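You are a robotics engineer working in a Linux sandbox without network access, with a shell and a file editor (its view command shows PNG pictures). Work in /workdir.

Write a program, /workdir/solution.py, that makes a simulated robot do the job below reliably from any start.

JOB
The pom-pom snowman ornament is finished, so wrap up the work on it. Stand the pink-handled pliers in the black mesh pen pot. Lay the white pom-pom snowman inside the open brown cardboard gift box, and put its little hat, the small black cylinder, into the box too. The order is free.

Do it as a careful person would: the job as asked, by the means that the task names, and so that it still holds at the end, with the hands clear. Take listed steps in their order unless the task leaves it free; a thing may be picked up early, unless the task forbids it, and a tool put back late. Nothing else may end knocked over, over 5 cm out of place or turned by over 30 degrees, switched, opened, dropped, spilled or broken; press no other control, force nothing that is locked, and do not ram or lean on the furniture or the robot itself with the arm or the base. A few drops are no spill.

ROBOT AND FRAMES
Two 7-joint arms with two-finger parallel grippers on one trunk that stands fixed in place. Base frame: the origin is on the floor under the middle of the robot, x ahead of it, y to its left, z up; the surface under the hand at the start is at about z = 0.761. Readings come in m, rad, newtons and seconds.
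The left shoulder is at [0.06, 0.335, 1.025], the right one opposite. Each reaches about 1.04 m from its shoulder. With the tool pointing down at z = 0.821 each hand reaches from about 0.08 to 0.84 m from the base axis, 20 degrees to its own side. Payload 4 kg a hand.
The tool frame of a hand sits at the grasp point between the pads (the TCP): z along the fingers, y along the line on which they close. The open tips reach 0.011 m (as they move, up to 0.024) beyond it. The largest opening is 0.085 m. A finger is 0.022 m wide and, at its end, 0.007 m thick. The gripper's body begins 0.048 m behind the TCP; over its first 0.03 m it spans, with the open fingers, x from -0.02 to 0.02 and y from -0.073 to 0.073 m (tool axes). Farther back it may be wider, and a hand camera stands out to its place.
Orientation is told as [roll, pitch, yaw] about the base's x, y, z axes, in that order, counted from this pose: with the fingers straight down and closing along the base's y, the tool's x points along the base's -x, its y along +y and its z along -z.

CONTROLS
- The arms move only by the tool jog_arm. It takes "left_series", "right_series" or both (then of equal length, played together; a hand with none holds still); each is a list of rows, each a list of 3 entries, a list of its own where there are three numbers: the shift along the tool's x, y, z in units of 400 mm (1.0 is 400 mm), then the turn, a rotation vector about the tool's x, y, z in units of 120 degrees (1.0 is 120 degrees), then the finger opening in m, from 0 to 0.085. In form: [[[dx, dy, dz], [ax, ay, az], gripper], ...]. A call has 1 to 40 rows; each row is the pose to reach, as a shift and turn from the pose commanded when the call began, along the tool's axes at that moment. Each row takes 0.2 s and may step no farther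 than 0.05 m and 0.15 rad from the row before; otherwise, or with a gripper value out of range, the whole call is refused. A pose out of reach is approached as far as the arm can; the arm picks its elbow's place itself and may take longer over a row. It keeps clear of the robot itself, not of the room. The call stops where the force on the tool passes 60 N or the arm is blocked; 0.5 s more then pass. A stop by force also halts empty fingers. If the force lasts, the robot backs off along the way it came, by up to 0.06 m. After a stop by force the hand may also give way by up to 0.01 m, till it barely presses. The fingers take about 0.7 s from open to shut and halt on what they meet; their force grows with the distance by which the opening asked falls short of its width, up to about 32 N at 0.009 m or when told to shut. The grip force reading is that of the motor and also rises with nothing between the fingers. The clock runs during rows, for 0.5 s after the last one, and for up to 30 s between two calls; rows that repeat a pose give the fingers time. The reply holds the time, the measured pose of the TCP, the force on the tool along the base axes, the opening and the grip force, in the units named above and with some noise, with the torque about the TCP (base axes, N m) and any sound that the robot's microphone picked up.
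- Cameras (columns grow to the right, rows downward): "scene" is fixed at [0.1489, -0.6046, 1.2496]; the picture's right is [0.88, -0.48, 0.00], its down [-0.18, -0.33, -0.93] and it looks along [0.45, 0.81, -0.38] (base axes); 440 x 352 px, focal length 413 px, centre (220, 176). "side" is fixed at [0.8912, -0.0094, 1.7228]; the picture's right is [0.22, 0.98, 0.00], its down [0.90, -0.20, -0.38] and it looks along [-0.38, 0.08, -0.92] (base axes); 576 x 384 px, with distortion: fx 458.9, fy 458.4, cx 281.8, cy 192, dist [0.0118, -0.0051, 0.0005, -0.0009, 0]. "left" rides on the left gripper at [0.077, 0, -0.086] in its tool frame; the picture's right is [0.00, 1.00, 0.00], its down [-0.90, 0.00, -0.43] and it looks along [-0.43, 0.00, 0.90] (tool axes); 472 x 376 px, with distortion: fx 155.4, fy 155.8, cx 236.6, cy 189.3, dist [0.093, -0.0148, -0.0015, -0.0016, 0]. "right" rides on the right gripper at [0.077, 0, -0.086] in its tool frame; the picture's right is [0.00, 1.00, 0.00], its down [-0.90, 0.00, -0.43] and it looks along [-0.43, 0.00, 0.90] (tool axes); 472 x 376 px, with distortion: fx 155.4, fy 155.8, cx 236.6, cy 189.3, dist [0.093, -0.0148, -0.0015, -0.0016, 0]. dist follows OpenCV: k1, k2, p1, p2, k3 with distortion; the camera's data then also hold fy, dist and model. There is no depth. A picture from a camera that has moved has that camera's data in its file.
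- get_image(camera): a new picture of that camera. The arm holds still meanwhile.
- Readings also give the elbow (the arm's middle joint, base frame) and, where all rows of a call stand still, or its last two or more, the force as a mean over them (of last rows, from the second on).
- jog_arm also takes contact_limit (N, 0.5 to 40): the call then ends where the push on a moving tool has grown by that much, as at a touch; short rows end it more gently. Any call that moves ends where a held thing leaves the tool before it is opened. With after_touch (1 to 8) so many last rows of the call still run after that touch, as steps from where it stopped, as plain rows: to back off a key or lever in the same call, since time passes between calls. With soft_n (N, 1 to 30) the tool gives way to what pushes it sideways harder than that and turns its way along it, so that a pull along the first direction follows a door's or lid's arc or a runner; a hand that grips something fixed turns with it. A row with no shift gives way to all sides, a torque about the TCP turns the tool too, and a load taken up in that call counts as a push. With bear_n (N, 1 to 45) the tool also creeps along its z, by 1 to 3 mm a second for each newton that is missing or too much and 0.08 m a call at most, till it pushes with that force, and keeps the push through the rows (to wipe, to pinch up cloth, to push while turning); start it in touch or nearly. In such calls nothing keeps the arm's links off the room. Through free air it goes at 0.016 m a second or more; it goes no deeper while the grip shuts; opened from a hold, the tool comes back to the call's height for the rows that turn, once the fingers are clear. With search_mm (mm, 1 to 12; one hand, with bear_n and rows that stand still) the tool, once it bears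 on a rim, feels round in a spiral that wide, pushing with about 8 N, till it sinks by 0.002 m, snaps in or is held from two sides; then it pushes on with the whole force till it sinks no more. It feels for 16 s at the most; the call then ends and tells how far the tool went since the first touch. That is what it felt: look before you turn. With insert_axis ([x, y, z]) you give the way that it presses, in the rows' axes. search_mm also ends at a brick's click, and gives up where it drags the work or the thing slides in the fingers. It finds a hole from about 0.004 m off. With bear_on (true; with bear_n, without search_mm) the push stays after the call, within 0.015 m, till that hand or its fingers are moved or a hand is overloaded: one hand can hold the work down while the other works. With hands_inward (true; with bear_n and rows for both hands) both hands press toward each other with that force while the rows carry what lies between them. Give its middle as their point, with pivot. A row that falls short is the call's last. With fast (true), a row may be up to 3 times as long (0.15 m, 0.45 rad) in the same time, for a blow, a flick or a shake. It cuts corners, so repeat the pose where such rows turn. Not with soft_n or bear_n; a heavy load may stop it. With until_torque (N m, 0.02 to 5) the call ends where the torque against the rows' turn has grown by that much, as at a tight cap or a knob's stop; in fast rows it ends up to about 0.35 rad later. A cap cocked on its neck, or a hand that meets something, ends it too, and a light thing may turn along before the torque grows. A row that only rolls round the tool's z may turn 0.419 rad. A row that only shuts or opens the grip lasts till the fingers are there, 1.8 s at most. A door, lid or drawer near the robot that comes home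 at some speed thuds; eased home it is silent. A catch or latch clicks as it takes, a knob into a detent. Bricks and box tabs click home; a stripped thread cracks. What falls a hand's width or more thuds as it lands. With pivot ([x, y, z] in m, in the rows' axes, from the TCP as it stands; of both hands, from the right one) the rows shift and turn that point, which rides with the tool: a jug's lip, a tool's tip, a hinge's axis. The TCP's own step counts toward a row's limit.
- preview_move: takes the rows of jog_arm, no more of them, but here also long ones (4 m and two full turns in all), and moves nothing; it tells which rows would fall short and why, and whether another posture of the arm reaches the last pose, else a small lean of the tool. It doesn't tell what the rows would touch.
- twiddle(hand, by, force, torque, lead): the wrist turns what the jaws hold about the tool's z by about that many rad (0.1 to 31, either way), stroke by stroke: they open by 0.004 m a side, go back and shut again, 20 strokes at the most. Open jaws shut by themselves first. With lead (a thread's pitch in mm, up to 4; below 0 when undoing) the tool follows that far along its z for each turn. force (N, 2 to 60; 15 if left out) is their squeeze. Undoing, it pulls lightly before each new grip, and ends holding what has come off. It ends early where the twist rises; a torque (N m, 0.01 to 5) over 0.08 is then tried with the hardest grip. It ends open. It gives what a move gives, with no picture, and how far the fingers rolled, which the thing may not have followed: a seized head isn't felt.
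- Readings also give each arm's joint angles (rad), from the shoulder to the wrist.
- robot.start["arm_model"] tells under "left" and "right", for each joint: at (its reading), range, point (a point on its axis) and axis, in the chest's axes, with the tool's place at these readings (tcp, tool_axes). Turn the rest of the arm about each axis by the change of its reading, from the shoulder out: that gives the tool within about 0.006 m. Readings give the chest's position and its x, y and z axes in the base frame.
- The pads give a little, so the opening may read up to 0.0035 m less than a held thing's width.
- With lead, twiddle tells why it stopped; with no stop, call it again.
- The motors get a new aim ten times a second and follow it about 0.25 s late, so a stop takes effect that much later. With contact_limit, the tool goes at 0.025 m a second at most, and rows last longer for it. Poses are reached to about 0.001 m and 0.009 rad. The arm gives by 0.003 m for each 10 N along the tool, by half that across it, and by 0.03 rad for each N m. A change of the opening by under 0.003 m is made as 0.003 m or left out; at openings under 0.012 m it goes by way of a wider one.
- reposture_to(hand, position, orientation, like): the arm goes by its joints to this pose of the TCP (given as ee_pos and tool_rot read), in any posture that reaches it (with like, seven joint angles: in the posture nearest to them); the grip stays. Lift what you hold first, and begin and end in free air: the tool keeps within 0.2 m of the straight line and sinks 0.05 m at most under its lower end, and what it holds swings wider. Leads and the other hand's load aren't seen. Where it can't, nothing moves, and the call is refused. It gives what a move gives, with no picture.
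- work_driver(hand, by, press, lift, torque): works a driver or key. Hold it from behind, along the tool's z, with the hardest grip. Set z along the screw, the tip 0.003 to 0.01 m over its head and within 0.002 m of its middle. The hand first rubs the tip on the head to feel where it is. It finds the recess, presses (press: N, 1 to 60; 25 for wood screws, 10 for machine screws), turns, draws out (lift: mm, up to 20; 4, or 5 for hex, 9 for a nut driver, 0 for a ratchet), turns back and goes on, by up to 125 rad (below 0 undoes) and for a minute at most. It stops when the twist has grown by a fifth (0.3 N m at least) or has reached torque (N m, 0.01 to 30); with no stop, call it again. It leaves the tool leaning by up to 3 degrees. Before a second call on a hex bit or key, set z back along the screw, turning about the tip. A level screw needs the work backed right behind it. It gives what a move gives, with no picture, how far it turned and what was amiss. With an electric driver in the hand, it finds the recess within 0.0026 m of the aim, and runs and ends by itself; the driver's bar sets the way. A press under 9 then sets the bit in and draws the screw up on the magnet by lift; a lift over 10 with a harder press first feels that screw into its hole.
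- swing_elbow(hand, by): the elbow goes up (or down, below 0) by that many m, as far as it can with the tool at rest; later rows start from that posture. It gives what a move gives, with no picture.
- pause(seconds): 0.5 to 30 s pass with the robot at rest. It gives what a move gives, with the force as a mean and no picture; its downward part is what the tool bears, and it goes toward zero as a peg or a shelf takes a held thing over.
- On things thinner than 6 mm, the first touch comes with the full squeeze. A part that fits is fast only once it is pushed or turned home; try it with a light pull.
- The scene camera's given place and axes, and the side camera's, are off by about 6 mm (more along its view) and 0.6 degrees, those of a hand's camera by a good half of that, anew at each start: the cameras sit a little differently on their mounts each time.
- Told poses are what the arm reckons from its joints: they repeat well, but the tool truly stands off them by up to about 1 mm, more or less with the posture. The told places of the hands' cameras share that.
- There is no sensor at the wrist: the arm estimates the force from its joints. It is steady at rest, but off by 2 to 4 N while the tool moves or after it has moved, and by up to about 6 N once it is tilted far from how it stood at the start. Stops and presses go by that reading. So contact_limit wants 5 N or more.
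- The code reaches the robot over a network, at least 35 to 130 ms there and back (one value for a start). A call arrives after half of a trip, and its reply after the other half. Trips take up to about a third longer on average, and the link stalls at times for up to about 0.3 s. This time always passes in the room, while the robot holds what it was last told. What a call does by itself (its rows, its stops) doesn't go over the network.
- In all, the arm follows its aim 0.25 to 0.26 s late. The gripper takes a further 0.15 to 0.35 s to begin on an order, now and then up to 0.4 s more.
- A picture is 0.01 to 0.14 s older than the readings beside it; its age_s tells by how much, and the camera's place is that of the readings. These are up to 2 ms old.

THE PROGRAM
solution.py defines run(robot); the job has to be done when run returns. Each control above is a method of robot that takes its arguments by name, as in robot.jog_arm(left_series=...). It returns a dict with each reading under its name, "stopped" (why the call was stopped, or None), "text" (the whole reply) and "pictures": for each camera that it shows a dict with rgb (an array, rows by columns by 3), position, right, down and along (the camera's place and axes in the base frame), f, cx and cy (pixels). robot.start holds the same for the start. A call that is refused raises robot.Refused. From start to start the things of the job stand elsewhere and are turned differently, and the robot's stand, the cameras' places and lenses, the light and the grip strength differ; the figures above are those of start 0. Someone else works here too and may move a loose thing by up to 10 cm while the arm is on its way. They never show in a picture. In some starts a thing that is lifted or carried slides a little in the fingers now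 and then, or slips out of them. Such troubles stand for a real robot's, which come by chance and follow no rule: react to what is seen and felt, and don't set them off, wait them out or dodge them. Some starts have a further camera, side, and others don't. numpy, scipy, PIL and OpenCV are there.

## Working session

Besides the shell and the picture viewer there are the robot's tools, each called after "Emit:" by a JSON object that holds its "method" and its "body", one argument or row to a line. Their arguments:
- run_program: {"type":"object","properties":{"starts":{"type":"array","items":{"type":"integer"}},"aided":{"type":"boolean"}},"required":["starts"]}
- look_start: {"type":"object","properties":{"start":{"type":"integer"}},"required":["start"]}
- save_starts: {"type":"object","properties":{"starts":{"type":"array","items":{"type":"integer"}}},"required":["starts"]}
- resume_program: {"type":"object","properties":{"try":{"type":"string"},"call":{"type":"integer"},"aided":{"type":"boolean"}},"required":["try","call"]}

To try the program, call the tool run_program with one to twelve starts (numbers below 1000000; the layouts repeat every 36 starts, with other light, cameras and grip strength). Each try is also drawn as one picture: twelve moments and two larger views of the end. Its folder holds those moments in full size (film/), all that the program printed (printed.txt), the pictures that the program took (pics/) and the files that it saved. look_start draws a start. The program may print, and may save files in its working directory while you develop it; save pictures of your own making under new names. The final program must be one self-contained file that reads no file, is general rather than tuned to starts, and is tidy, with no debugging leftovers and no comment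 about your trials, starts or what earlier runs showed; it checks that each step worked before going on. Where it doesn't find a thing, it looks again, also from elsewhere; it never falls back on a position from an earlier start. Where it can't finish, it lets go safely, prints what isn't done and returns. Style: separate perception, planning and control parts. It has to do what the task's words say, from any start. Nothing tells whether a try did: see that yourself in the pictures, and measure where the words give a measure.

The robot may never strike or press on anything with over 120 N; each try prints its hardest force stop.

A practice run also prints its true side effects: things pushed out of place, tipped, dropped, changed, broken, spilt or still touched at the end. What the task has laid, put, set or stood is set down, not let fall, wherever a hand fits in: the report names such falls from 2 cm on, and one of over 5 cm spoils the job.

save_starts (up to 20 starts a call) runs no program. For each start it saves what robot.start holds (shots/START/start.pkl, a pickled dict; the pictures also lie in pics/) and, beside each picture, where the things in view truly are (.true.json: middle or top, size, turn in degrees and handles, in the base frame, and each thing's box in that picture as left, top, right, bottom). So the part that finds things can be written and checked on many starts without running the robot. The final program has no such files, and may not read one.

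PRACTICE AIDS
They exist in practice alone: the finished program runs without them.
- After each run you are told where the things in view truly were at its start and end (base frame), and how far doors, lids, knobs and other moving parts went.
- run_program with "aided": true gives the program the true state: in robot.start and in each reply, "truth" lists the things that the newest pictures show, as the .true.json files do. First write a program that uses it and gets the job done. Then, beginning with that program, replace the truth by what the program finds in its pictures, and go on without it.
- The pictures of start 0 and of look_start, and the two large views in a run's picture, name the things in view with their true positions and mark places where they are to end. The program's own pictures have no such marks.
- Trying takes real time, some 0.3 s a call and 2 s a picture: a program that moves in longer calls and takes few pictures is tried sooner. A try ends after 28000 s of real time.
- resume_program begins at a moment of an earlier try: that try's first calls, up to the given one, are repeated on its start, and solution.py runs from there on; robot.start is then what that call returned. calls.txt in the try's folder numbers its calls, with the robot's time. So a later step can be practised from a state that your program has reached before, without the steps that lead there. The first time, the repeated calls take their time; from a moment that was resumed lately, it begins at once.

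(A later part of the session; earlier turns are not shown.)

```bash
cd /workdir && cat src/20_views.py src/21_calibration.py
```

```text
# ======================================================================================
# Perception
# ======================================================================================

def ramp(values, zero, one):
    """0 at one threshold, 1 at the other, linear between."""
    return np.clip((values - zero) / (one - zero), 0, 1).astype(np.float32)


def blur(image, sigma):
    return cv2.GaussianBlur(image, (0, 0), sigma)


def disc(radius):
    reach = int(np.ceil(radius))
    steps = np.arange(-reach, reach + 1)
    return (np.hypot(*np.meshgrid(steps, steps)) <= radius + 0.01).astype(np.uint8)


class Grid:
    """Square cells over a part of the table; rows run along x, columns along y."""

    def __init__(self, low, high, cell):
        self.low, self.cell = np.array(low[:2], float), cell
        xs, ys = (np.arange(a, b, cell) for a, b in zip(self.low, high))
        self.xy = np.stack(np.meshgrid(xs, ys, indexing="ij"), axis=-1)
        self.shape = self.xy.shape[:2]

    @classmethod
    def around(cls, centre, reach, cell):
        return cls(centre[:2] - reach, centre[:2] + reach, cell)

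    def plane(self, z):
        return np.dstack([self.xy, np.full(self.shape, z)])

    def index(self, points):
        cells = np.rint((points[..., :2] - self.low) / self.cell).astype(int)
        return tuple(np.clip(cells[..., k], 0, self.shape[k] - 1) for k in (0, 1))


class View:
    """An undistorted picture, its camera's place, and what each pixel looks like."""

    def __init__(self, name, picture, mounts, robot_parts, tints):
        self.name, self.mounts = name, mounts
        axes = np.array([picture["right"], picture["down"], picture["along"]]).T
        self.told_pose = frame(picture["position"], Rotation.from_matrix(axes).as_matrix())
        self.focal = np.array([picture["f"], picture.get("fy", picture["f"])])
        self.centre = np.array([picture["cx"], picture["cy"]]) - 0.5
        lens = np.array([[self.focal[0], 0, self.centre[0]], [0, self.focal[1], self.centre[1]], [0, 0, 1]])
        self.shape = picture["rgb"].shape[:2]
        source = cv2.initUndistortRectifyMap(lens, np.array(picture.get("dist", np.zeros(5)), float), None,
                                             lens, self.shape[::-1], cv2.CV_32FC1)
        rgb = cv2.remap(np.float32(picture["rgb"]), *source, cv2.INTER_LINEAR, None, cv2.BORDER_REPLICATE)
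        framed = cv2.remap(np.ones(self.shape, np.uint8), *source, cv2.INTER_NEAREST) > 0
        margin = disc(5 if name in SIDES else 7)
        self.clear = framed & ~cv2.dilate(self.mask(robot_parts), margin).astype(bool)
        cues = colour_cues(rgb, paper_colour(self, rgb, tints))
        self.light = np.float16(cues.pop("light"))
        self._packed = {name: zlib.compress(np.uint8(np.rint(255 * cue)), 1) for name, cue in cues.items()}

    def cue(self, *names):
        """From 0 to 1: how much each pixel looks like any of some materials."""
        cues = (np.frombuffer(zlib.decompress(self._packed[name]), np.uint8).reshape(self.shape) for name in names)
        return functools.reduce(np.maximum, cues, np.uint8(0)) / np.float32(255)

    def through(self, opening):
        """The same view, cut down to what shows through an opening."""
        view = copy.copy(self)
        view.clear = self.clear & (self.mask([opening]) > 0)
        return view

    @property
    def pose(self):
        return self.told_pose @ self.mounts[self.name]

    def project(self, points):
        """Pixels of points; those behind the camera land far outside the picture."""
        pose = self.pose
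        local = (points - pose[:3, 3]) @ pose[:3, :3]
        return np.clip(local[..., :2] / np.maximum(local[..., 2:], 0.005) * self.focal, -2e4, 2e4) + self.centre

    def rays(self, pixels):
        """Directions of pixels in the camera's frame."""
        flat = (pixels - self.centre) / self.focal
        return np.concatenate([flat, np.ones(flat.shape[:-1] + (1,))], axis=-1)

    def depth(self, points):
        return (points - self.pose[:3, 3]) @ self.pose[:3, 2]

    def scale(self, point):
        """Pixels to the metre at a point."""
        return self.focal[0] / max(self.depth(point), 0.05)

    def sample(self, image, points):
        """The image's values at a table of points, 0 outside the picture."""
        return cv2.remap(np.float32(image), np.float32(self.project(points)), None, cv2.INTER_LINEAR)

    def mask(self, parts):
        """The pixels covered by convex parts."""
        mask = np.zeros(self.shape, np.uint8)
        for part in parts:
            if self.depth(part).max() > 0.02:
                outline = cv2.convexHull(np.float32(self.project(part)))
                cv2.fillConvexPoly(mask, np.int32(np.rint(outline * 16)), 1, shift=4)
        return mask


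def distinct(views, apart):
    """The first of the views from each viewpoint."""
    chosen = []
    for view in views:
        if all(np.linalg.norm(view.told_pose[:3, 3] - other.told_pose[:3, 3]) > apart for other in chosen):
            chosen.append(view)
    return chosen


def best_views(views, place, count, apart):
    """The views that show a place best, from viewpoints that lie apart."""
    around = place + circle(0.04, count=8)[None]
    merits = {view: view.sample(view.clear, around).mean() * min(view.scale(place), 1000) for view in views}
    return distinct(sorted((view for view in reversed(views) if merits[view] > 0), key=merits.get, reverse=True),
                    apart)[:count]


def robot_parts(readings, models, camera):
    """Convex parts of both arms, as far as they can hide something from this camera."""
    parts = []
    for side, model in models.items():
        tool = tool_pose(readings, side)
        hand = gripper_parts(min(readings[side + "_grip_width"], FULL_OPENING))
        parts += [carry(tool, part) for part in hand + ([] if camera == side else WRIST_PARTS)]
        if camera != side:
            joints = model.chain(np.array(readings[side + "_joint angles"]))[1][1::2]
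            parts += [np.r_[a + sphere(0.075, 30), b + sphere(0.075, 30)] for a, b in zip(joints, joints[1:])]
    return parts


WORK_AREA = (0.15, -0.50), (1.15, 0.95)


def paper_colour(view, rgb, tints):
    """The colour of the paper that covers the table; tints collects what this camera made of it."""
    plane = Grid((0.30, -0.30), (0.95, 0.80), 0.008).plane(TABLE_Z)
    colours = view.sample(blur(rgb, 1.0), plane)[view.sample(view.clear, plane) > 0.99] + 1
    colours = colours[colours.max(axis=1) < 1.5 * colours.min(axis=1)]
    brightness, tint = 180.0, np.ones(3)
    if len(colours) > 50:
        colours = colours[colours.mean(axis=1) >= 0.6 * np.percentile(colours.mean(axis=1), 90)]
        brightness = np.median(colours.mean(axis=1))
        tint = np.median(colours / colours.mean(axis=1, keepdims=True), axis=0)
        if brightness * tint.max() < 240:
            tints.append(tint)
    return np.float32(brightness * (np.median(tints, axis=0) if tints else tint))


def colour_cues(rgb, paper):
    """Maps from 0 to 1 that tell how much each pixel looks like each material."""
    logs = np.log((rgb + 6) / (paper + 6))
    light = logs.mean(axis=2)
    smooth = blur(logs, 0.7)
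    warm, yellow = smooth[..., 0] - smooth[..., 1], smooth[..., 1] - smooth[..., 2]
    hue = yellow / np.maximum(warm, 0.1)
    tint = blur(warm + yellow, 0.8)
    grey = ramp(np.hypot(warm, yellow), 0.40, 0.22)
    white, cool = grey * ramp(blur(light, 2.0), -1.1, -0.8), ramp(tint, -0.015, -0.045)
    dark = ramp(light, -0.25, -0.65) * grey
    lines = ramp(blur(cv2.morphologyEx(light, cv2.MORPH_BLACKHAT, disc(7)), 0.8), 0.12, 0.45) * grey
    fine = blur(light, 0.6)
    speckle = np.minimum(blur(cv2.morphologyEx(fine, cv2.MORPH_TOPHAT, disc(3.5)), 2.0),
                         blur(cv2.morphologyEx(fine, cv2.MORPH_BLACKHAT, disc(3.5)), 2.0))
    cues = dict(
        light=light,
        brown=(np.minimum(ramp(yellow, 0.08, 0.22), ramp(warm, 0.03, 0.11))
               * ramp(hue, 0.6, 0.85) * ramp(warm, 0.70, 0.55)),
        pink=ramp(warm, 0.15, 0.50) * ramp(hue, -0.15, -0.35),
        red=ramp(warm, 0.35, 0.70) * ramp(np.abs(hue), 0.40, 0.25),
        orange=ramp(warm, 0.30, 0.55) * ramp(hue, 0.25, 0.45) * ramp(light, -0.9, -0.7),
        black=ramp(light, -0.55, -1.00) * grey,
        mesh=np.maximum(dark, lines),
        wire=np.maximum(lines, dark - cv2.erode(dark, disc(3))),
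        woolly=white * cool * ramp(speckle, 0.004, 0.012),
        fluffy=white * np.maximum(cool * ramp(speckle, 0.008, 0.022),
                                  ramp(tint, 0.15, 0.08) * ramp(speckle, 0.035, 0.060)),
        gaudy=ramp(tint, 0.05, 0.10),
        glare=ramp(blur(rgb.max(axis=2), 1.5), 225, 245),
    )
    coloured = ramp(np.hypot(warm, yellow), 0.12, 0.25)
    cues["clutter"] = np.maximum(coloured, cues["black"]) * np.where(warm > 0.1, ramp(hue, -0.3, -0.1), 1)
    cues["pale"] = 1 - np.maximum(cues["brown"], cues["black"])
    cues["bare"] = (1 - coloured) * ramp(light, -0.8, -0.5)
    return cues


class Calibration:
    """Corrects how the cameras sit on their mounts, so that their views of the table agree."""

    GRID = Grid(*WORK_AREA, 0.0015)
    MARK_Z = TABLE_Z + 0.004
    PARTNERS = 12       # earlier views that each new one is compared with
    VIEWS = 24          # that are enough

    def __init__(self, cameras):
        self.cameras = list(cameras)
        self.mounts = {name: np.eye(4) for name in cameras}
        self.spread = np.array([[0.003, 0.003, 0.006] + [0.35 * DEG] * 3 if name in SIDES else
                                [0.005, 0.005, 0.010] + [0.6 * DEG] * 3 for name in cameras])
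        self.flats, self.matches, self.count = [], [], 0

    def _flatten(self, view):
        """The view laid flat on the table with its contrast evened out, and where it is of use."""
        plane = self.GRID.plane(self.MARK_Z)
        pixel_size = np.maximum(view.depth(plane), 0) ** 1.5 / view.focal[0] / np.sqrt(view.pose[2, 3] - TABLE_Z)
        usable = (view.sample(view.clear, plane) > 0.99) & (pixel_size < 0.0045)
        light = blur(view.sample(view.light, plane), 1.3)
        image = np.uint8(np.clip(128 + 350 * (light - blur(light, 5)), 0, 255))
        return image, cv2.erode(np.uint8(usable), disc(10))

    def _sightings(self, view, pose, cells):
        """Camera number, told camera pose and ray for cells of a view that was flattened from a pose."""
        points = np.c_[self.GRID.low + cells[:, ::-1] * self.GRID.cell, np.full(len(cells), self.MARK_Z)]
        return (np.full(len(cells), self.cameras.index(view.name)),
                np.repeat(view.told_pose[None], len(cells), axis=0), carry(np.linalg.inv(pose), points))

    def learn(self, views):
        if self.count < self.VIEWS:
            self.count += len(views)
            for view in views:
                self._match(view)
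            self._solve()

    def _match(self, view):
        """Finds the view's marks on the table again in earlier views."""
        image, usable = self._flatten(view)
        corners = cv2.goodFeaturesToTrack(image, 200, 0.02, 10, mask=usable, blockSize=9)
        if corners is None:
            return
        for other, other_pose, other_image, other_usable in self.flats:
            marks = corners[other_usable[tuple(corners[:, 0, ::-1].astype(int).T)] > 0, 0]
            if len(marks) == 0:
                continue
            found = cv2.calcOpticalFlowPyrLK(image, other_image, marks, None, maxLevel=1)[0]
            back = cv2.calcOpticalFlowPyrLK(other_image, image, found, None, maxLevel=1)[0]
            good = (np.linalg.norm(back - marks, axis=1) < 0.5) & (np.linalg.norm(found - marks, axis=1) < 20)
            for k in np.flatnonzero(good):
                patches = (cv2.getRectSubPix(image, (21, 21), marks[k].tolist()),
                           cv2.getRectSubPix(other_image, (21, 21), found[k].tolist()))
                good[k] = cv2.matchTemplate(*patches, cv2.TM_CCOEFF_NORMED)[0, 0] > 0.8
            if good.any():
                self.matches.append(self._sightings(view, view.pose, marks[good])
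                                    + self._sightings(other, other_pose, found[good]))
        self.flats = self.flats[1 - self.PARTNERS:] + [(view, view.pose, image, usable)]

    def _mounts(self, values):
        return np.array([frame(step[:3], turn(step[3:])) for step in values.reshape(-1, 6) * self.spread])

    def _on_table(self, values, cameras, told_poses, rays):
        poses = told_poses @ self._mounts(values)[cameras]
        directions = np.einsum("nij,nj->ni", poses[:, :3, :3], rays)
        slopes = directions[:, :2] / -directions[:, 2:]
        return poses[:, :2, 3] + slopes * (poses[:, 2:3, 3] - self.MARK_Z), slopes

    def _solve(self):
        """Robust least squares; a mark's unknown height only shifts it along the parallax."""
        if not self.matches:
            return
        columns = [np.concatenate(column) for column in zip(*self.matches)]
        values = np.zeros(self.spread.size)
        parallax = self._on_table(values, *columns[:3])[1] - self._on_table(values, *columns[3:])[1]
        amount = np.linalg.norm(parallax, axis=1)
        along = parallax / np.maximum(amount, 1e-6)[:, None]

        def gaps(values):
            gap = self._on_table(values, *columns[:3])[0] - self._on_table(values, *columns[3:])[0]
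            return np.r_[gap[:, 0] * along[:, 1] - gap[:, 1] * along[:, 0], np.sum(gap * along, axis=1)]

        base = gaps(values)
        slopes = np.array([gaps(step) - base for step in np.eye(len(values))]).T
        for tolerance in np.geomspace(0.008, 0.001, 30):
            scale = np.r_[np.full(len(amount), tolerance), np.hypot(tolerance, 0.005 * amount)]
            weighted = 0.2 * slopes.T / (scale ** 2 + (base + slopes @ values) ** 2)
            values = -np.linalg.solve(weighted @ slopes + np.eye(len(values)), weighted @ base)
        self.mounts.update(zip(self.cameras, self._mounts(values)))
```

Emit:
{"method": "run_program", "body": {
  "starts": [1000,1001,1002,1003,1004,1005,1006,1007,1008,1009,1010,1011],
  "aided": false
}}

```text
start 1000: the program ran to its end; ended at 196 s after 129 calls; force stops 0; side effects: none; picture: runs/034_start1000/film.png
truly, at the start (base frame, m): cutting pliers middle [0.572, 0.138, 0.766], turned 78.0 degrees; pen pot middle [0.887, 0.058, 0.81], turned -54.0 degrees; pom-pom snowman middle [0.571, -0.115, 0.784]; gift box top [0.715, -0.087, 0.765], turned 143.0 degrees; toy hat crown middle [0.359, -0.018, 0.772], turned -137.0 degrees; gift box middle [0.715, -0.087, 0.796], turned 143.0 degrees; glue gun middle [0.529, -0.187, 0.81], turned 3.0 degrees; glue gun trigger middle [0.514, -0.188, 0.791], turned to -0.0 degrees (shut 0.0, open 16.0); pliers handle middle [0.593, 0.134, 0.766], turned to -0.0 degrees (shut 0.0, open 38.0); wire stand middle [0.565, -0.186, 0.767], turned to -0.0 degrees (shut 0.0, open 100.0); drip tile middle [0.607, -0.195, 0.763], turned -87.0 degrees; checked ribbon middle [0.71, 0.205, 0.766], its own corners [[0.722, 0.23, 0.763], [0.651, 0.191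, 0.761], [0.651, 0.191, 0.77], [0.722, 0.23, 0.772]], 36% lying open; ribbon spool middle [0.717, 0.202, 0.767], turned -69.0 degrees
truly, at the end (base frame, m): cutting pliers middle [0.902, 0.044, 0.842], turned 168.0 degrees; pen pot middle [0.887, 0.058, 0.81], turned -54.0 degrees; pom-pom snowman middle [0.721, -0.095, 0.789]; gift box top [0.715, -0.087, 0.765], turned 143.0 degrees; toy hat crown middle [0.719, -0.061, 0.776], turned 139.0 degrees; gift box middle [0.715, -0.087, 0.796], turned 143.0 degrees; pliers handle middle [0.907, 0.065, 0.841], turned to 0.0 degrees (shut 0.0, open 38.0); pipe cleaner middle [0.766, 0.16, 0.763]; pipe cleaner middle [0.726, 0.053, 0.763]; ribbon spool middle [0.717, 0.202, 0.767], turned -69.0 degrees; grey second winding arch middle [0.814, 0.229, 0.769], turned to 0.0 degrees (shut 0.0, open 120.0); checked ribbon middle [0.71, 0.205, 0.766], its own corners [[0.722, 0.23, 0.763], [0.651, 0.191, 0.761], [0.651, 0.191, 0.77], [0.722, 0.23, 0.772]], 36% lying open; pom-pom maker middle [0.826, 0.234, 0.771], turned -60.0 degrees; grey first winding arch middle [0.839, 0.239, 0.769], turned to -0.0 degrees (shut 0.0, open 120.0); pom-pom maker middle [0.876, 0.251, 0.771], turned -115.0 degrees; brown first winding arch middle [0.889, 0.242, 0.769], turned to 0.0 degrees (shut 0.0, open 120.0)
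truly, parts that move: glue gun trigger turns from 0 (shut) to 16 (open) degrees: -0 at the start, -0 to -0 on the way, -0 at the end; pliers handle turns from 0 (shut) to 38 (open) degrees: -0 at the start, -0 to -0 on the way, 0 at the end; wire stand turns from 0 (shut) to 100 (open) degrees: -0 at the start, -0 to -0 on the way, -0 at the end; grey second winding arch turns from 0 (shut) to 120 (open) degrees: 0 at the start, 0 to 0 on the way, 0 at the end; grey first winding arch turns from 0 (shut) to 120 (open) degrees: -0 at the start, -0 to -0 on the way, -0 at the end; brown second winding arch turns from 0 (shut) to 120 (open) degrees: -0 at the start, -0 to -0 on the way, -0 at the end; heat switch slides from 0 (shut) to 5 (open) mm: -0 at the start, -0 to -0 on the way, -0 at the end; brown first winding arch turns from 0 (shut) to 120 (open) degrees: 0 at the start, 0 to 0 on the way, 0 at the end
Setback with the hat: the cameras show the hat out of place.
Done: the hat into the box.
Done: the snowman into the box.
Done: the pliers into the pot.

start 1001: the program ran to its end; ended at 173 s after 114 calls; force stops 0; side effects: none; picture: runs/034_start1001/film.png
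truly, at the start (base frame, m): cutting pliers middle [0.3, 0.348, 0.766], turned 91.0 degrees; pen pot middle [0.682, 0.562, 0.81], turned -100.0 degrees; pom-pom snowman middle [0.485, 0.222, 0.784]; gift box top [0.54, 0.34, 0.765], turned 0.0 degrees; toy hat crown middle [0.428, 0.307, 0.772], turned 54.0 degrees; gift box middle [0.54, 0.34, 0.796], turned 0.0 degrees; glue gun middle [0.506, 0.142, 0.81], turned 48.0 degrees; glue gun trigger middle [0.497, 0.131, 0.791], turned to -0.0 degrees (shut 0.0, open 16.0); ribbon spool middle [0.364, 0.55, 0.767], turned -24.0 degrees; checked ribbon middle [0.357, 0.547, 0.766], its own corners [[0.348, 0.573, 0.763], [0.325, 0.495, 0.761], [0.326, 0.495, 0.77], [0.348, 0.573, 0.772]], 36% lying open; drip tile middle [0.567, 0.192, 0.763], turned -42.0 degrees; pipe cleaner middle [0.429, 0.555, 0.763]; pipe cleaner middle [0.476, 0.45, 0.763]; grey second winding arch middle [0.413, 0.637, 0.769], turned to 0.0 degrees (shut 0.0, open 120.0); pliers handle middle [0.322, 0.35, 0.766], turned to -0.0 degrees (shut 0.0, open 38.0); pom-pom maker middle [0.419, 0.65, 0.771], turned -15.0 degrees
truly, at the end (base frame, m): cutting pliers middle [0.703, 0.564, 0.842], turned -136.0 degrees; pen pot middle [0.682, 0.562, 0.81], turned -100.0 degrees; pom-pom snowman middle [0.541, 0.337, 0.789]; gift box middle [0.54, 0.34, 0.796], turned 0.0 degrees; pliers handle middle [0.69, 0.582, 0.84], turned to 0.0 degrees (shut 0.0, open 38.0); yarn end middle [0.664, 0.398, 0.776]; pipe cleaner middle [0.476, 0.45, 0.763]; yarn ball middle [0.721, 0.371, 0.806], turned -70.0 degrees; pipe cleaner middle [0.429, 0.555, 0.763]; grey second winding arch middle [0.413, 0.637, 0.769], turned to 0.0 degrees (shut 0.0, open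 120.0); pom-pom maker middle [0.419, 0.65, 0.771], turned -15.0 degrees; grey first winding arch middle [0.424, 0.662, 0.769], turned to -0.0 degrees (shut 0.0, open 120.0); brown first winding arch middle [0.458, 0.7, 0.769], turned to 0.0 degrees (shut 0.0, open 120.0); ribbon spool middle [0.364, 0.55, 0.767], turned -24.0 degrees; pom-pom maker middle [0.442, 0.697, 0.771], turned -70.0 degrees; checked ribbon middle [0.357, 0.547, 0.766], its own corners [[0.348, 0.573, 0.763], [0.325, 0.495, 0.761], [0.326, 0.495, 0.77], [0.348, 0.573, 0.772]], 36% lying open
truly, parts that move: glue gun trigger turns from 0 (shut) to 16 (open) degrees: -0 at the start, -0 to -0 on the way, -0 at the end; grey second winding arch turns from 0 (shut) to 120 (open) degrees: 0 at the start, 0 to 0 on the way, 0 at the end; pliers handle turns from 0 (shut) to 38 (open) degrees: -0 at the start, -0 to -0 on the way, 0 at the end; grey first winding arch turns from 0 (shut) to 120 (open) degrees: -0 at the start, -0 to -0 on the way, -0 at the end; brown second winding arch turns from 0 (shut) to 120 (open) degrees: -0 at the start, -0 to -0 on the way, -0 at the end; brown first winding arch turns from 0 (shut) to 120 (open) degrees: 0 at the start, 0 to 0 on the way, 0 at the end; wire stand turns from 0 (shut) to 100 (open) degrees: -0 at the start, -0 to -0 on the way, -0 at the end; heat switch slides from 0 (shut) to 5 (open) mm: -0 at the start, -0 to -0 on the way, -0 at the end
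Done: the hat into the box.
Done: the snowman into the box.
Done: the pliers into the pot.

start 1002: the program ran to its end; ended at 162 s after 115 calls; force stops 0; side effects: none; picture: runs/034_start1002/film.png
truly, at the start (base frame, m): cutting pliers middle [0.72, 0.172, 0.766], turned -108.0 degrees; pen pot middle [0.833, 0.177, 0.81], turned -12.0 degrees; pom-pom snowman middle [0.635, -0.128, 0.784]; gift box top [0.69, -0.01, 0.765], turned 0.0 degrees; toy hat crown middle [0.483, -0.094, 0.772], turned -4.0 degrees; gift box middle [0.69, -0.01, 0.796], turned 0.0 degrees; checked ribbon middle [0.507, 0.197, 0.766], its own corners [[0.498, 0.223, 0.763], [0.475, 0.145, 0.761], [0.476, 0.145, 0.77], [0.498, 0.223, 0.772]], 36% lying open; ribbon spool middle [0.514, 0.2, 0.767], turned -24.0 degrees
truly, at the end (base frame, m): cutting pliers middle [0.85, 0.165, 0.843], turned 177.0 degrees; pen pot middle [0.833, 0.177, 0.81], turned -12.0 degrees; pom-pom snowman middle [0.694, -0.014, 0.789]; gift box top [0.69, -0.01, 0.765], turned 0.0 degrees; toy hat crown middle [0.707, 0.011, 0.776], turned -123.0 degrees; gift box middle [0.69, -0.01, 0.796], turned 0.0 degrees; pliers handle middle [0.852, 0.187, 0.841], turned to 0.8 degrees (shut 0.0, open 38.0); pipe cleaner middle [0.626, 0.1, 0.763]; pipe cleaner middle [0.579, 0.205, 0.763]; yarn end middle [0.813, 0.048, 0.776]; grey second winding arch middle [0.563, 0.287, 0.769], turned to 0.0 degrees (shut 0.0, open 120.0); pom-pom maker middle [0.569, 0.3, 0.771], turned -15.0 degrees; grey first winding arch middle [0.574, 0.312, 0.769], turned to -0.0 degrees (shut 0.0, open 120.0); brown first winding arch middle [0.608, 0.35, 0.769], turned to 0.0 degrees (shut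 0.0, open 120.0); yarn ball middle [0.871, 0.021, 0.806], turned -70.0 degrees; pom-pom maker middle [0.592, 0.347, 0.771], turned -70.0 degrees
truly, parts that move: grey second winding arch turns from 0 (shut) to 120 (open) degrees: 0 at the start, 0 to 0 on the way, 0 at the end; grey first winding arch turns from 0 (shut) to 120 (open) degrees: -0 at the start, -0 to -0 on the way, -0 at the end; brown second winding arch turns from 0 (shut) to 120 (open) degrees: -0 at the start, -0 to -0 on the way, -0 at the end; pliers handle turns from 0 (shut) to 38 (open) degrees: -0 at the start, -0 to 0.8 on the way, 0.8 at the end; wire stand turns from 0 (shut) to 100 (open) degrees: -0 at the start, -0 to -0 on the way, -0 at the end; glue gun trigger turns from 0 (shut) to 16 (open) degrees: -0 at the start, -0 to -0 on the way, -0 at the end; heat switch slides from 0 (shut) to 5 (open) mm: -0 at the start, -0 to -0 on the way, -0 at the end; brown first winding arch turns from 0 (shut) to 120 (open) degrees: 0 at the start, 0 to 0 on the way, 0 at the end
Done: the hat into the box.
Done: the snowman into the box.
Done: the pliers into the pot.

start 1003: the program ran to its end; ended at 180 s after 116 calls; force stops 0; side effects: none; picture: runs/034_start1003/film.png
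truly, at the start (base frame, m): cutting pliers middle [0.477, -0.008, 0.766], turned 39.0 degrees; pen pot middle [0.921, -0.06, 0.81], turned -136.0 degrees; pom-pom snowman middle [0.571, -0.186, 0.784]; gift box top [0.676, -0.14, 0.765], turned -24.0 degrees; toy hat crown middle [0.586, -0.029, 0.772], turned -142.0 degrees; gift box middle [0.676, -0.14, 0.796], turned -24.0 degrees; glue gun middle [0.529, -0.258, 0.81], turned 3.0 degrees; glue gun trigger middle [0.514, -0.258, 0.791], turned to -0.0 degrees (shut 0.0, open 16.0); wire stand middle [0.565, -0.256, 0.767], turned to -0.0 degrees (shut 0.0, open 100.0); drip tile middle [0.607, -0.265, 0.763], turned -87.0 degrees; pliers handle middle [0.492, -0.024, 0.766], turned to -0.0 degrees (shut 0.0, open 38.0)
truly, at the end (base frame, m): cutting pliers middle [0.909, -0.066, 0.835], turned -39.0 degrees; pen pot middle [0.922, -0.06, 0.81], turned -136.0 degrees; pom-pom snowman middle [0.678, -0.139, 0.79]; gift box top [0.676, -0.14, 0.765], turned -24.0 degrees; toy hat crown middle [0.671, -0.108, 0.776], turned 23.0 degrees; gift box middle [0.676, -0.14, 0.796], turned -24.0 degrees; pliers handle middle [0.922, -0.048, 0.832], turned to 0.0 degrees (shut 0.0, open 38.0); pipe cleaner middle [0.726, -0.018, 0.763]; pipe cleaner middle [0.766, 0.089, 0.763]; grey second winding arch middle [0.814, 0.159, 0.769], turned to 0.0 degrees (shut 0.0, open 120.0); yarn end middle [0.821, -0.187, 0.776]; pom-pom maker middle [0.826, 0.164, 0.771], turned -60.0 degrees; grey first winding arch middle [0.839, 0.168, 0.769], turned to -0.0 degrees (shut 0.0, open 120.0); ribbon spool middle [0.717, 0.132, 0.767], turned -69.0 degrees; brown first winding arch middle [0.889, 0.171, 0.769], turned to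 0.0 degrees (shut 0.0, open 120.0); checked ribbon middle [0.71, 0.135, 0.766], its own corners [[0.722, 0.159, 0.763], [0.651, 0.12, 0.761], [0.651, 0.12, 0.77], [0.722, 0.159, 0.772]], 36% lying open
truly, parts that move: glue gun trigger turns from 0 (shut) to 16 (open) degrees: -0 at the start, -0 to -0 on the way, -0 at the end; wire stand turns from 0 (shut) to 100 (open) degrees: -0 at the start, -0 to -0 on the way, -0 at the end; pliers handle turns from 0 (shut) to 38 (open) degrees: -0 at the start, -0 to -0 on the way, 0 at the end; grey second winding arch turns from 0 (shut) to 120 (open) degrees: 0 at the start, 0 to 0 on the way, 0 at the end; grey first winding arch turns from 0 (shut) to 120 (open) degrees: -0 at the start, -0 to -0 on the way, -0 at the end; brown second winding arch turns from 0 (shut) to 120 (open) degrees: -0 at the start, -0 to -0 on the way, -0 at the end; heat switch slides from 0 (shut) to 5 (open) mm: -0 at the start, -0 to -0 on the way, -0 at the end; brown first winding arch turns from 0 (shut) to 120 (open) degrees: 0 at the start, 0 to 0 on the way, 0 at the end
Done: the hat into the box.
Done: the snowman into the box.
Done: the pliers into the pot.

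start 1004: the program ran to its end; ended at 174 s after 130 calls; force stops 0; side effects: none; picture: runs/034_start1004/film.png
truly, at the start (base frame, m): cutting pliers middle [0.579, 0.056, 0.766], turned -35.0 degrees; pen pot middle [0.908, -0.15, 0.81], turned -33.0 degrees; pom-pom snowman middle [0.536, -0.221, 0.784]; gift box top [0.658, -0.177, 0.765], turned -45.0 degrees; toy hat crown middle [0.324, -0.213, 0.772], turned -103.0 degrees; gift box middle [0.658, -0.177, 0.796], turned -45.0 degrees; pliers handle middle [0.567, 0.037, 0.766], turned to 0.0 degrees (shut 0.0, open 38.0); glue gun middle [0.494, -0.293, 0.81], turned 3.0 degrees; glue gun trigger middle [0.479, -0.294, 0.791], turned to -0.0 degrees (shut 0.0, open 16.0); checked ribbon middle [0.674, 0.099, 0.766], its own corners [[0.687, 0.124, 0.763], [0.615, 0.085, 0.761], [0.616, 0.085, 0.77], [0.687, 0.124, 0.772]], 36% lying open; ribbon spool middle [0.682, 0.096, 0.767], turned -69.0 degrees; wire stand middle [0.529, -0.292, 0.767], turned to -0.0 degrees (shut 0.0, open 100.0); pipe cleaner middle [0.691, -0.053, 0.763]; pipe cleaner middle [0.731, 0.054, 0.763]; drip tile middle [0.572, -0.301, 0.763], turned -87.0 degrees; grey second winding arch middle [0.778, 0.123, 0.769], turned to 0.0 degrees (shut 0.0, open 120.0)
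truly, at the end (base frame, m): cutting pliers middle [0.928, -0.156, 0.843], turned -179.0 degrees; pen pot middle [0.908, -0.15, 0.81], turned -33.0 degrees; pom-pom snowman middle [0.666, -0.173, 0.789]; gift box top [0.658, -0.177, 0.765], turned -45.0 degrees; gift box middle [0.658, -0.177, 0.796], turned -45.0 degrees; pliers handle middle [0.925, -0.135, 0.842], turned to 0.0 degrees (shut 0.0, open 38.0); yarn end middle [0.786, -0.223, 0.776]; yarn ball middle [0.808, -0.283, 0.806], turned -115.0 degrees; pipe cleaner middle [0.691, -0.053, 0.763]; pipe cleaner middle [0.731, 0.054, 0.763]; drip tile middle [0.572, -0.301, 0.763], turned -87.0 degrees; grey second winding arch middle [0.778, 0.123, 0.769], turned to 0.0 degrees (shut 0.0, open 120.0); ribbon spool middle [0.682, 0.096, 0.767], turned -69.0 degrees; pom-pom maker middle [0.791, 0.128, 0.771], turned -60.0 degrees; checked ribbon middle [0.674, 0.099, 0.766], its own corners [[0.687, 0.124, 0.763], [0.615, 0.085, 0.761], [0.616, 0.085, 0.77], [0.687, 0.124, 0.772]], 36% lying open; grey first winding arch middle [0.803, 0.133, 0.769], turned to -0.0 degrees (shut 0.0, open 120.0)
truly, parts that move: pliers handle turns from 0 (shut) to 38 (open) degrees: 0 at the start, 0 to 0 on the way, 0 at the end; glue gun trigger turns from 0 (shut) to 16 (open) degrees: -0 at the start, -0 to -0 on the way, -0 at the end; wire stand turns from 0 (shut) to 100 (open) degrees: -0 at the start, -0 to -0 on the way, -0 at the end; grey second winding arch turns from 0 (shut) to 120 (open) degrees: 0 at the start, 0 to 0 on the way, 0 at the end; grey first winding arch turns from 0 (shut) to 120 (open) degrees: -0 at the start, -0 to -0 on the way, -0 at the end; brown second winding arch turns from 0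 (shut) to 120 (open) degrees: -0 at the start, -0 to -0 on the way, -0 at the end; brown first winding arch turns from 0 (shut) to 120 (open) degrees: 0 at the start, 0 to 0 on the way, 0 at the end
Setback with the pliers: the right hand did not get through (stopped in row 5 (right hand): the held thing left the tool; the commanded pose is now the measured one).
Done: the hat into the box.
Done: the snowman into the box.
Done: the pliers into the pot.

start 1005: the program ran to its end; ended at 161 s after 113 calls; force stops 0; side effects: none; picture: runs/034_start1005/film.png
truly, at the start (base frame, m): cutting pliers middle [0.852, -0.051, 0.769], turned 42.0 degrees; pen pot middle [0.993, -0.129, 0.81], turned -11.0 degrees; pom-pom snowman middle [0.606, -0.221, 0.784]; gift box top [0.728, -0.177, 0.765], turned -45.0 degrees; toy hat crown middle [0.509, -0.218, 0.772], turned 179.0 degrees; gift box middle [0.728, -0.177, 0.796], turned -45.0 degrees; glue gun middle [0.564, -0.293, 0.81], turned 3.0 degrees
truly, at the end (base frame, m): cutting pliers middle [1.008, -0.139, 0.842], turned 162.0 degrees; pen pot middle [0.993, -0.129, 0.81], turned -11.0 degrees; pom-pom snowman middle [0.724, -0.188, 0.791]; gift box top [0.729, -0.175, 0.765], turned -45.0 degrees; toy hat crown middle [0.734, -0.142, 0.776], turned 161.0 degrees; gift box middle [0.729, -0.175, 0.796], turned -45.0 degrees; pliers handle middle [1.01, -0.116, 0.841], turned to 2.0 degrees (shut 0.0, open 38.0); yarn end middle [0.857, -0.223, 0.776]; yarn ball middle [0.878, -0.283, 0.806], turned -115.0 degrees; pipe cleaner middle [0.761, -0.053, 0.763]; pipe cleaner middle [0.802, 0.054, 0.763]; grey second winding arch middle [0.849, 0.123, 0.769], turned to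 0.0 degrees (shut 0.0, open 120.0); pom-pom maker middle [0.862, 0.128, 0.771], turned -60.0 degrees; grey first winding arch middle [0.874, 0.133, 0.769], turned to -0.0 degrees (shut 0.0, open 120.0); brown first winding arch middle [0.925, 0.136, 0.769], turned to 0.0 degrees (shut 0.0, open 120.0); ribbon spool middle [0.753, 0.096, 0.767], turned -69.0 degrees
truly, parts that move: grey second winding arch turns from 0 (shut) to 120 (open) degrees: 0 at the start, 0 to 0 on the way, 0 at the end; grey first winding arch turns from 0 (shut) to 120 (open) degrees: -0 at the start, -0 to -0 on the way, -0 at the end; pliers handle turns from 0 (shut) to 38 (open) degrees: 0 at the start, 0 to 2 on the way, 2 at the end; heat switch slides from 0 (shut) to 5 (open) mm: -0 at the start, -0 to -0 on the way, -0 at the end; wire stand turns from 0 (shut) to 100 (open) degrees: -0 at the start, -0 to -0 on the way, -0 at the end; glue gun trigger turns from 0 (shut) to 16 (open) degrees: -0 at the start, -0 to -0 on the way, -0 at the end; brown first winding arch turns from 0 (shut) to 120 (open) degrees: 0 at the start, 0 to 0 on the way, 0 at the end
Done: the hat into the box.
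Done: the snowman into the box.
Done: the pliers into the pot.

start 1006: the program ran to its end; ended at 248 s after 172 calls; force stops 0; side effects: none; picture: runs/034_start1006/film.png
truly, at the start (base frame, m): cutting pliers middle [0.776, 0.227, 0.766], turned -176.0 degrees; pen pot middle [0.776, 0.143, 0.81], turned 2.0 degrees; pom-pom snowman middle [0.685, -0.178, 0.784]; gift box top [0.727, -0.08, 0.765], turned 175.0 degrees; toy hat crown middle [0.517, -0.162, 0.772], turned 62.0 degrees; gift box middle [0.727, -0.08, 0.796], turned 175.0 degrees; checked ribbon middle [0.557, 0.147, 0.766], its own corners [[0.548, 0.173, 0.763], [0.525, 0.095, 0.761], [0.526, 0.095, 0.77], [0.548, 0.173, 0.772]], 36% lying open; ribbon spool middle [0.564, 0.15, 0.767], turned -24.0 degrees; grey second winding arch middle [0.613, 0.237, 0.769], turned to 0.0 degrees (shut 0.0, open 120.0); pom-pom maker middle [0.619, 0.25, 0.771], turned -15.0 degrees; grey first winding arch middle [0.624, 0.262, 0.769], turned to -0.0 degrees (shut 0.0, open 120.0); pipe cleaner middle [0.629, 0.155, 0.763]; brown second winding arch middle [0.626, 0.293, 0.769], turned to -0.0 degrees (shut 0.0, open 120.0); pom-pom maker middle [0.642, 0.297, 0.771], turned -70.0 degrees; brown first winding arch middle [0.658, 0.3, 0.769], turned to 0.0 degrees (shut 0.0, open 120.0)
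truly, at the end (base frame, m): cutting pliers middle [0.789, 0.128, 0.842], turned 157.0 degrees; pen pot middle [0.776, 0.143, 0.81], turned 2.0 degrees; pom-pom snowman middle [0.726, -0.083, 0.789]; gift box top [0.727, -0.08, 0.765], turned 175.0 degrees; toy hat crown middle [0.742, -0.058, 0.776], turned -29.0 degrees; gift box middle [0.727, -0.08, 0.796], turned 175.0 degrees; pliers handle middle [0.796, 0.149, 0.841], turned to 1.3 degrees (shut 0.0, open 38.0); pipe cleaner middle [0.629, 0.155, 0.763]; grey second winding arch middle [0.613, 0.237, 0.769], turned to 0.0 degrees (shut 0.0, open 120.0); pom-pom maker middle [0.619, 0.25, 0.771], turned -15.0 degrees; grey first winding arch middle [0.624, 0.262, 0.769], turned to -0.0 degrees (shut 0.0, open 120.0); ribbon spool middle [0.564, 0.15, 0.767], turned -24.0 degrees; pom-pom maker middle [0.642, 0.297, 0.771], turned -70.0 degrees; brown first winding arch middle [0.658, 0.3, 0.769], turned to 0.0 degrees (shut 0.0, open 120.0); pipe cleaner middle [0.676, 0.05, 0.763]; brown second winding arch middle [0.626, 0.293, 0.769], turned to -0.0 degrees (shut 0.0, open 120.0)
truly, parts that move: grey second winding arch turns from 0 (shut) to 120 (open) degrees: 0 at the start, 0 to 0 on the way, 0 at the end; grey first winding arch turns from 0 (shut) to 120 (open) degrees: -0 at the start, -0 to -0 on the way, -0 at the end; brown second winding arch turns from 0 (shut) to 120 (open) degrees: -0 at the start, -0 to -0 on the way, -0 at the end; brown first winding arch turns from 0 (shut) to 120 (open) degrees: 0 at the start, 0 to 0 on the way, 0 at the end; glue gun trigger turns from 0 (shut) to 16 (open) degrees: -0 at the start, -0 to -0 on the way, -0 at the end; wire stand turns from 0 (shut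) to 100 (open) degrees: -0 at the start, -0 to -0 on the way, -0 at the end; pliers handle turns from 0 (shut) to 38 (open) degrees: -0 at the start, -0 to 1.3 on the way, 1.3 at the end; heat switch slides from 0 (shut) to 5 (open) mm: -0 at the start, -0 to -0 on the way, -0 at the end
Setback with the hat: the cameras show the hat out of place.
Setback with the pliers: the pliers does not show between the fingers.
Setback with the pliers: it lay badly and had to be moved first.
Done: the hat into the box.
Done: the snowman into the box.
Done: the pliers into the pot.

start 1007: the program ran to its end; ended at 151 s after 107 calls; force stops 0; side effects: none; picture: runs/034_start1007/film.png
truly, at the start (base frame, m): cutting pliers middle [0.385, 0.55, 0.768], turned -122.0 degrees; pen pot middle [0.656, 0.779, 0.81], turned -162.0 degrees; pom-pom snowman middle [0.485, 0.372, 0.784]; gift box top [0.557, 0.491, 0.765], turned -162.0 degrees; toy hat crown middle [0.356, 0.32, 0.772], turned 122.0 degrees; gift box middle [0.557, 0.491, 0.796], turned -162.0 degrees; glue gun middle [0.506, 0.292, 0.81], turned 48.0 degrees; glue gun trigger middle [0.497, 0.281, 0.791], turned to -0.0 degrees (shut 0.0, open 16.0); pliers handle middle [0.366, 0.56, 0.768], turned to 0.1 degrees (shut 0.0, open 38.0)
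truly, at the end (base frame, m): cutting pliers middle [0.676, 0.785, 0.843], turned -135.0 degrees; pen pot middle [0.656, 0.779, 0.81], turned -162.0 degrees; pom-pom snowman middle [0.563, 0.49, 0.789]; gift box top [0.557, 0.491, 0.765], turned -162.0 degrees; toy hat crown middle [0.542, 0.461, 0.776], turned -68.0 degrees; gift box middle [0.557, 0.491, 0.796], turned -162.0 degrees; pliers handle middle [0.661, 0.8, 0.841], turned to -0.0 degrees (shut 0.0, open 38.0); pipe cleaner middle [0.429, 0.705, 0.763]; pipe cleaner middle [0.476, 0.601, 0.763]; yarn end middle [0.664, 0.548, 0.776]; pom-pom maker middle [0.419, 0.8, 0.771], turned -15.0 degrees; grey second winding arch middle [0.414, 0.787, 0.769], turned to 0.0 degrees (shut 0.0, open 120.0); brown first winding arch middle [0.458, 0.85, 0.769], turned to 0.0 degrees (shut 0.0, open 120.0); grey first winding arch middle [0.424, 0.812, 0.769], turned to -0.0 degrees (shut 0.0, open 120.0); pom-pom maker middle [0.442, 0.847, 0.771], turned -70.0 degrees; brown second winding arch middle [0.426, 0.843, 0.769], turned to -0.0 degrees (shut 0.0, open 120.0)
truly, parts that move: glue gun trigger turns from 0 (shut) to 16 (open) degrees: -0 at the start, -0 to -0 on the way, -0 at the end; pliers handle turns from 0 (shut) to 38 (open) degrees: 0.1 at the start, -0 to 0.1 on the way, -0 at the end; grey second winding arch turns from 0 (shut) to 120 (open) degrees: 0 at the start, 0 to 0 on the way, 0 at the end; grey first winding arch turns from 0 (shut) to 120 (open) degrees: -0 at the start, -0 to -0 on the way, -0 at the end; wire stand turns from 0 (shut) to 100 (open) degrees: -0 at the start, -0 to -0 on the way, -0 at the end; heat switch slides from 0 (shut) to 5 (open) mm: -0 at the start, -0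 to -0 on the way, -0 at the end; brown second winding arch turns from 0 (shut) to 120 (open) degrees: -0 at the start, -0 to -0 on the way, -0 at the end; brown first winding arch turns from 0 (shut) to 120 (open) degrees: 0 at the start, 0 to 0 on the way, 0 at the end
Done: the hat into the box.
Done: the snowman into the box.
Done: the pliers into the pot.

start 1008: the program ran to its end; ended at 184 s after 131 calls; force stops 0; side effects: none; picture: runs/034_start1008/film.png
truly, at the start (base frame, m): cutting pliers middle [0.525, 0.028, 0.766], turned -154.0 degrees; pen pot middle [0.819, 0.206, 0.81], turned 174.0 degrees; pom-pom snowman middle [0.635, -0.128, 0.784]; gift box top [0.69, -0.01, 0.765], turned 0.0 degrees; toy hat crown middle [0.489, -0.158, 0.772], turned -150.0 degrees; gift box middle [0.69, -0.01, 0.796], turned 0.0 degrees; checked ribbon middle [0.507, 0.197, 0.766], its own corners [[0.498, 0.223, 0.763], [0.475, 0.145, 0.761], [0.476, 0.145, 0.77], [0.498, 0.223, 0.772]], 36% lying open; ribbon spool middle [0.514, 0.2, 0.767], turned -24.0 degrees; pliers handle middle [0.515, 0.046, 0.766], turned to -0.0 degrees (shut 0.0, open 38.0); pipe cleaner middle [0.579, 0.205, 0.763]; grey second winding arch middle [0.563, 0.287, 0.769], turned to 0.0 degrees (shut 0.0, open 120.0); pom-pom maker middle [0.569, 0.3, 0.771], turned -15.0 degrees; grey first winding arch middle [0.574, 0.312, 0.769], turned to -0.0 degrees (shut 0.0, open 120.0); pipe cleaner middle [0.626, 0.1, 0.763]; brown second winding arch middle [0.576, 0.343, 0.769], turned to -0.0 degrees (shut 0.0, open 120.0); pom-pom maker middle [0.592, 0.347, 0.771], turned -70.0 degrees
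truly, at the end (base frame, m): cutting pliers middle [0.83, 0.2, 0.844], turned -102.0 degrees; pen pot middle [0.819, 0.206, 0.81], turned 174.0 degrees; pom-pom snowman middle [0.695, -0.013, 0.789]; gift box top [0.69, -0.01, 0.765], turned 0.0 degrees; toy hat crown middle [0.704, 0.013, 0.776], turned 71.0 degrees; gift box middle [0.69, -0.01, 0.796], turned 0.0 degrees; pliers handle middle [0.835, 0.22, 0.841], turned to 0.0 degrees (shut 0.0, open 38.0); pipe cleaner middle [0.579, 0.205, 0.763]; pipe cleaner middle [0.626, 0.1, 0.763]; pom-pom maker middle [0.569, 0.3, 0.771], turned -15.0 degrees; grey second winding arch middle [0.563, 0.287, 0.769], turned to 0.0 degrees (shut 0.0, open 120.0); brown first winding arch middle [0.608, 0.35, 0.769], turned to 0.0 degrees (shut 0.0, open 120.0); grey first winding arch middle [0.574, 0.312, 0.769], turned to -0.0 degrees (shut 0.0, open 120.0); pom-pom maker middle [0.592, 0.347, 0.771], turned -70.0 degrees; brown second winding arch middle [0.576, 0.343, 0.769], turned to -0.0 degrees (shut 0.0, open 120.0); yarn end middle [0.813, 0.048, 0.776]
truly, parts that move: pliers handle turns from 0 (shut) to 38 (open) degrees: -0 at the start, -0 to -0 on the way, 0 at the end; grey second winding arch turns from 0 (shut) to 120 (open) degrees: 0 at the start, 0 to 0 on the way, 0 at the end; grey first winding arch turns from 0 (shut) to 120 (open) degrees: -0 at the start, -0 to -0 on the way, -0 at the end; brown second winding arch turns from 0 (shut) to 120 (open) degrees: -0 at the start, -0 to -0 on the way, -0 at the end; brown first winding arch turns from 0 (shut) to 120 (open) degrees: 0 at the start, 0 to 0 on the way, 0 at the end; wire stand turns from 0 (shut) to 100 (open) degrees: -0 at the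 start, -0 to -0 on the way, -0 at the end; glue gun trigger turns from 0 (shut) to 16 (open) degrees: -0 at the start, -0 to -0 on the way, -0 at the end; heat switch slides from 0 (shut) to 5 (open) mm: -0 at the start, -0 to -0 on the way, -0 at the end
Setback with the pliers: the left hand did not get through (stopped in row 4 (left hand): the held thing left the tool; the commanded pose is now the measured one).
Done: the hat into the box.
Done: the snowman into the box.
Done: the pliers into the pot.

start 1009: the program ran to its end; ended at 226 s after 152 calls; force stops 0; side effects: none; picture: runs/034_start1009/film.png
truly, at the start (base frame, m): cutting pliers middle [0.709, 0.069, 0.772], turned 104.0 degrees; pen pot middle [0.827, 0.229, 0.81], turned -123.0 degrees; pom-pom snowman middle [0.685, -0.178, 0.784]; gift box top [0.747, -0.073, 0.765], turned 179.0 degrees; toy hat crown middle [0.587, -0.232, 0.772], turned 117.0 degrees; gift box middle [0.747, -0.073, 0.796], turned 179.0 degrees; checked ribbon middle [0.557, 0.147, 0.766], its own corners [[0.548, 0.173, 0.763], [0.525, 0.095, 0.761], [0.526, 0.095, 0.77], [0.548, 0.173, 0.772]], 36% lying open; ribbon spool middle [0.564, 0.15, 0.767], turned -24.0 degrees; grey second winding arch middle [0.613, 0.237, 0.769], turned to 0.0 degrees (shut 0.0, open 120.0); pom-pom maker middle [0.619, 0.25, 0.771], turned -15.0 degrees; pipe cleaner middle [0.629, 0.155, 0.764]; grey first winding arch middle [0.624, 0.262, 0.769], turned to -0.0 degrees (shut 0.0, open 120.0); brown second winding arch middle [0.626, 0.293, 0.769], turned to -0.0 degrees (shut 0.0, open 120.0); pom-pom maker middle [0.642, 0.297, 0.771], turned -70.0 degrees; brown first winding arch middle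 [0.658, 0.3, 0.769], turned to 0.0 degrees (shut 0.0, open 120.0)
truly, at the end (base frame, m): cutting pliers middle [0.843, 0.214, 0.843], turned -175.0 degrees; pen pot middle [0.827, 0.229, 0.81], turned -123.0 degrees; pom-pom snowman middle [0.732, -0.076, 0.792]; gift box top [0.747, -0.073, 0.765], turned 179.0 degrees; toy hat crown middle [0.759, -0.047, 0.777], turned 159.0 degrees; gift box middle [0.747, -0.073, 0.796], turned 179.0 degrees; pliers handle middle [0.847, 0.235, 0.84], turned to 0.0 degrees (shut 0.0, open 38.0); brown first winding arch middle [0.658, 0.3, 0.769], turned to 0.0 degrees (shut 0.0, open 120.0); pom-pom maker middle [0.642, 0.297, 0.771], turned -70.0 degrees; grey first winding arch middle [0.624, 0.262, 0.769], turned to -0.0 degrees (shut 0.0, open 120.0); pom-pom maker middle [0.619, 0.25, 0.771], turned -15.0 degrees; grey second winding arch middle [0.613, 0.237, 0.769], turned to 0.0 degrees (shut 0.0, open 120.0); brown second winding arch middle [0.626, 0.293, 0.769], turned to -0.0 degrees (shut 0.0, open 120.0); pipe cleaner middle [0.629, 0.155, 0.763]; ribbon spool middle [0.564, 0.15, 0.767], turned -24.0 degrees; pipe cleaner middle [0.669, 0.055, 0.763]
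truly, parts that move: grey second winding arch turns from 0 (shut) to 120 (open) degrees: 0 at the start, 0 to 0 on the way, 0 at the end; grey first winding arch turns from 0 (shut) to 120 (open) degrees: -0 at the start, -0 to -0 on the way, -0 at the end; brown second winding arch turns from 0 (shut) to 120 (open) degrees: -0 at the start, -0 to -0 on the way, -0 at the end; brown first winding arch turns from 0 (shut) to 120 (open) degrees: 0 at the start, 0 to 0 on the way, 0 at the end; pliers handle turns from 0 (shut) to 38 (open) degrees: 0.2 at the start, -0 to 0.2 on the way, 0 at the end; wire stand turns from 0 (shut) to 100 (open) degrees: -0 at the start, -0 to -0 on the way, -0 at the end; glue gun trigger turns from 0 (shut) to 16 (open) degrees: -0 at the start, -0 to -0 on the way, -0 at the end; heat switch slides from 0 (shut) to 5 (open) mm: -0 at the start, -0 to -0 on the way, -0 at the end
Setback with the hat: the right hand did not get through (stopped in row 4 (right hand): the held thing left the tool; the commanded pose is now the measured one).
Setback with the pliers: the left hand did not get through (stopped in row 5 (left hand): the held thing left the tool; the commanded pose is now the measured one).
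Done: the hat into the box.
Done: the snowman into the box.
Done: the pliers into the pot.

start 1010: the program ran to its end; ended at 165 s after 115 calls; force stops 0; side effects: none; picture: runs/034_start1010/film.png
truly, at the start (base frame, m): cutting pliers middle [0.552, 0.017, 0.766], turned 78.0 degrees; pen pot middle [0.951, 0.045, 0.81], turned 66.0 degrees; pom-pom snowman middle [0.606, -0.151, 0.784]; gift box top [0.728, -0.106, 0.765], turned -45.0 degrees; toy hat crown middle [0.467, -0.093, 0.772], turned -74.0 degrees; gift box middle [0.728, -0.106, 0.796], turned -45.0 degrees; glue gun middle [0.564, -0.222, 0.81], turned 3.0 degrees; glue gun trigger middle [0.55, -0.223, 0.791], turned to -0.0 degrees (shut 0.0, open 16.0); drip tile middle [0.643, -0.23, 0.763], turned -87.0 degrees
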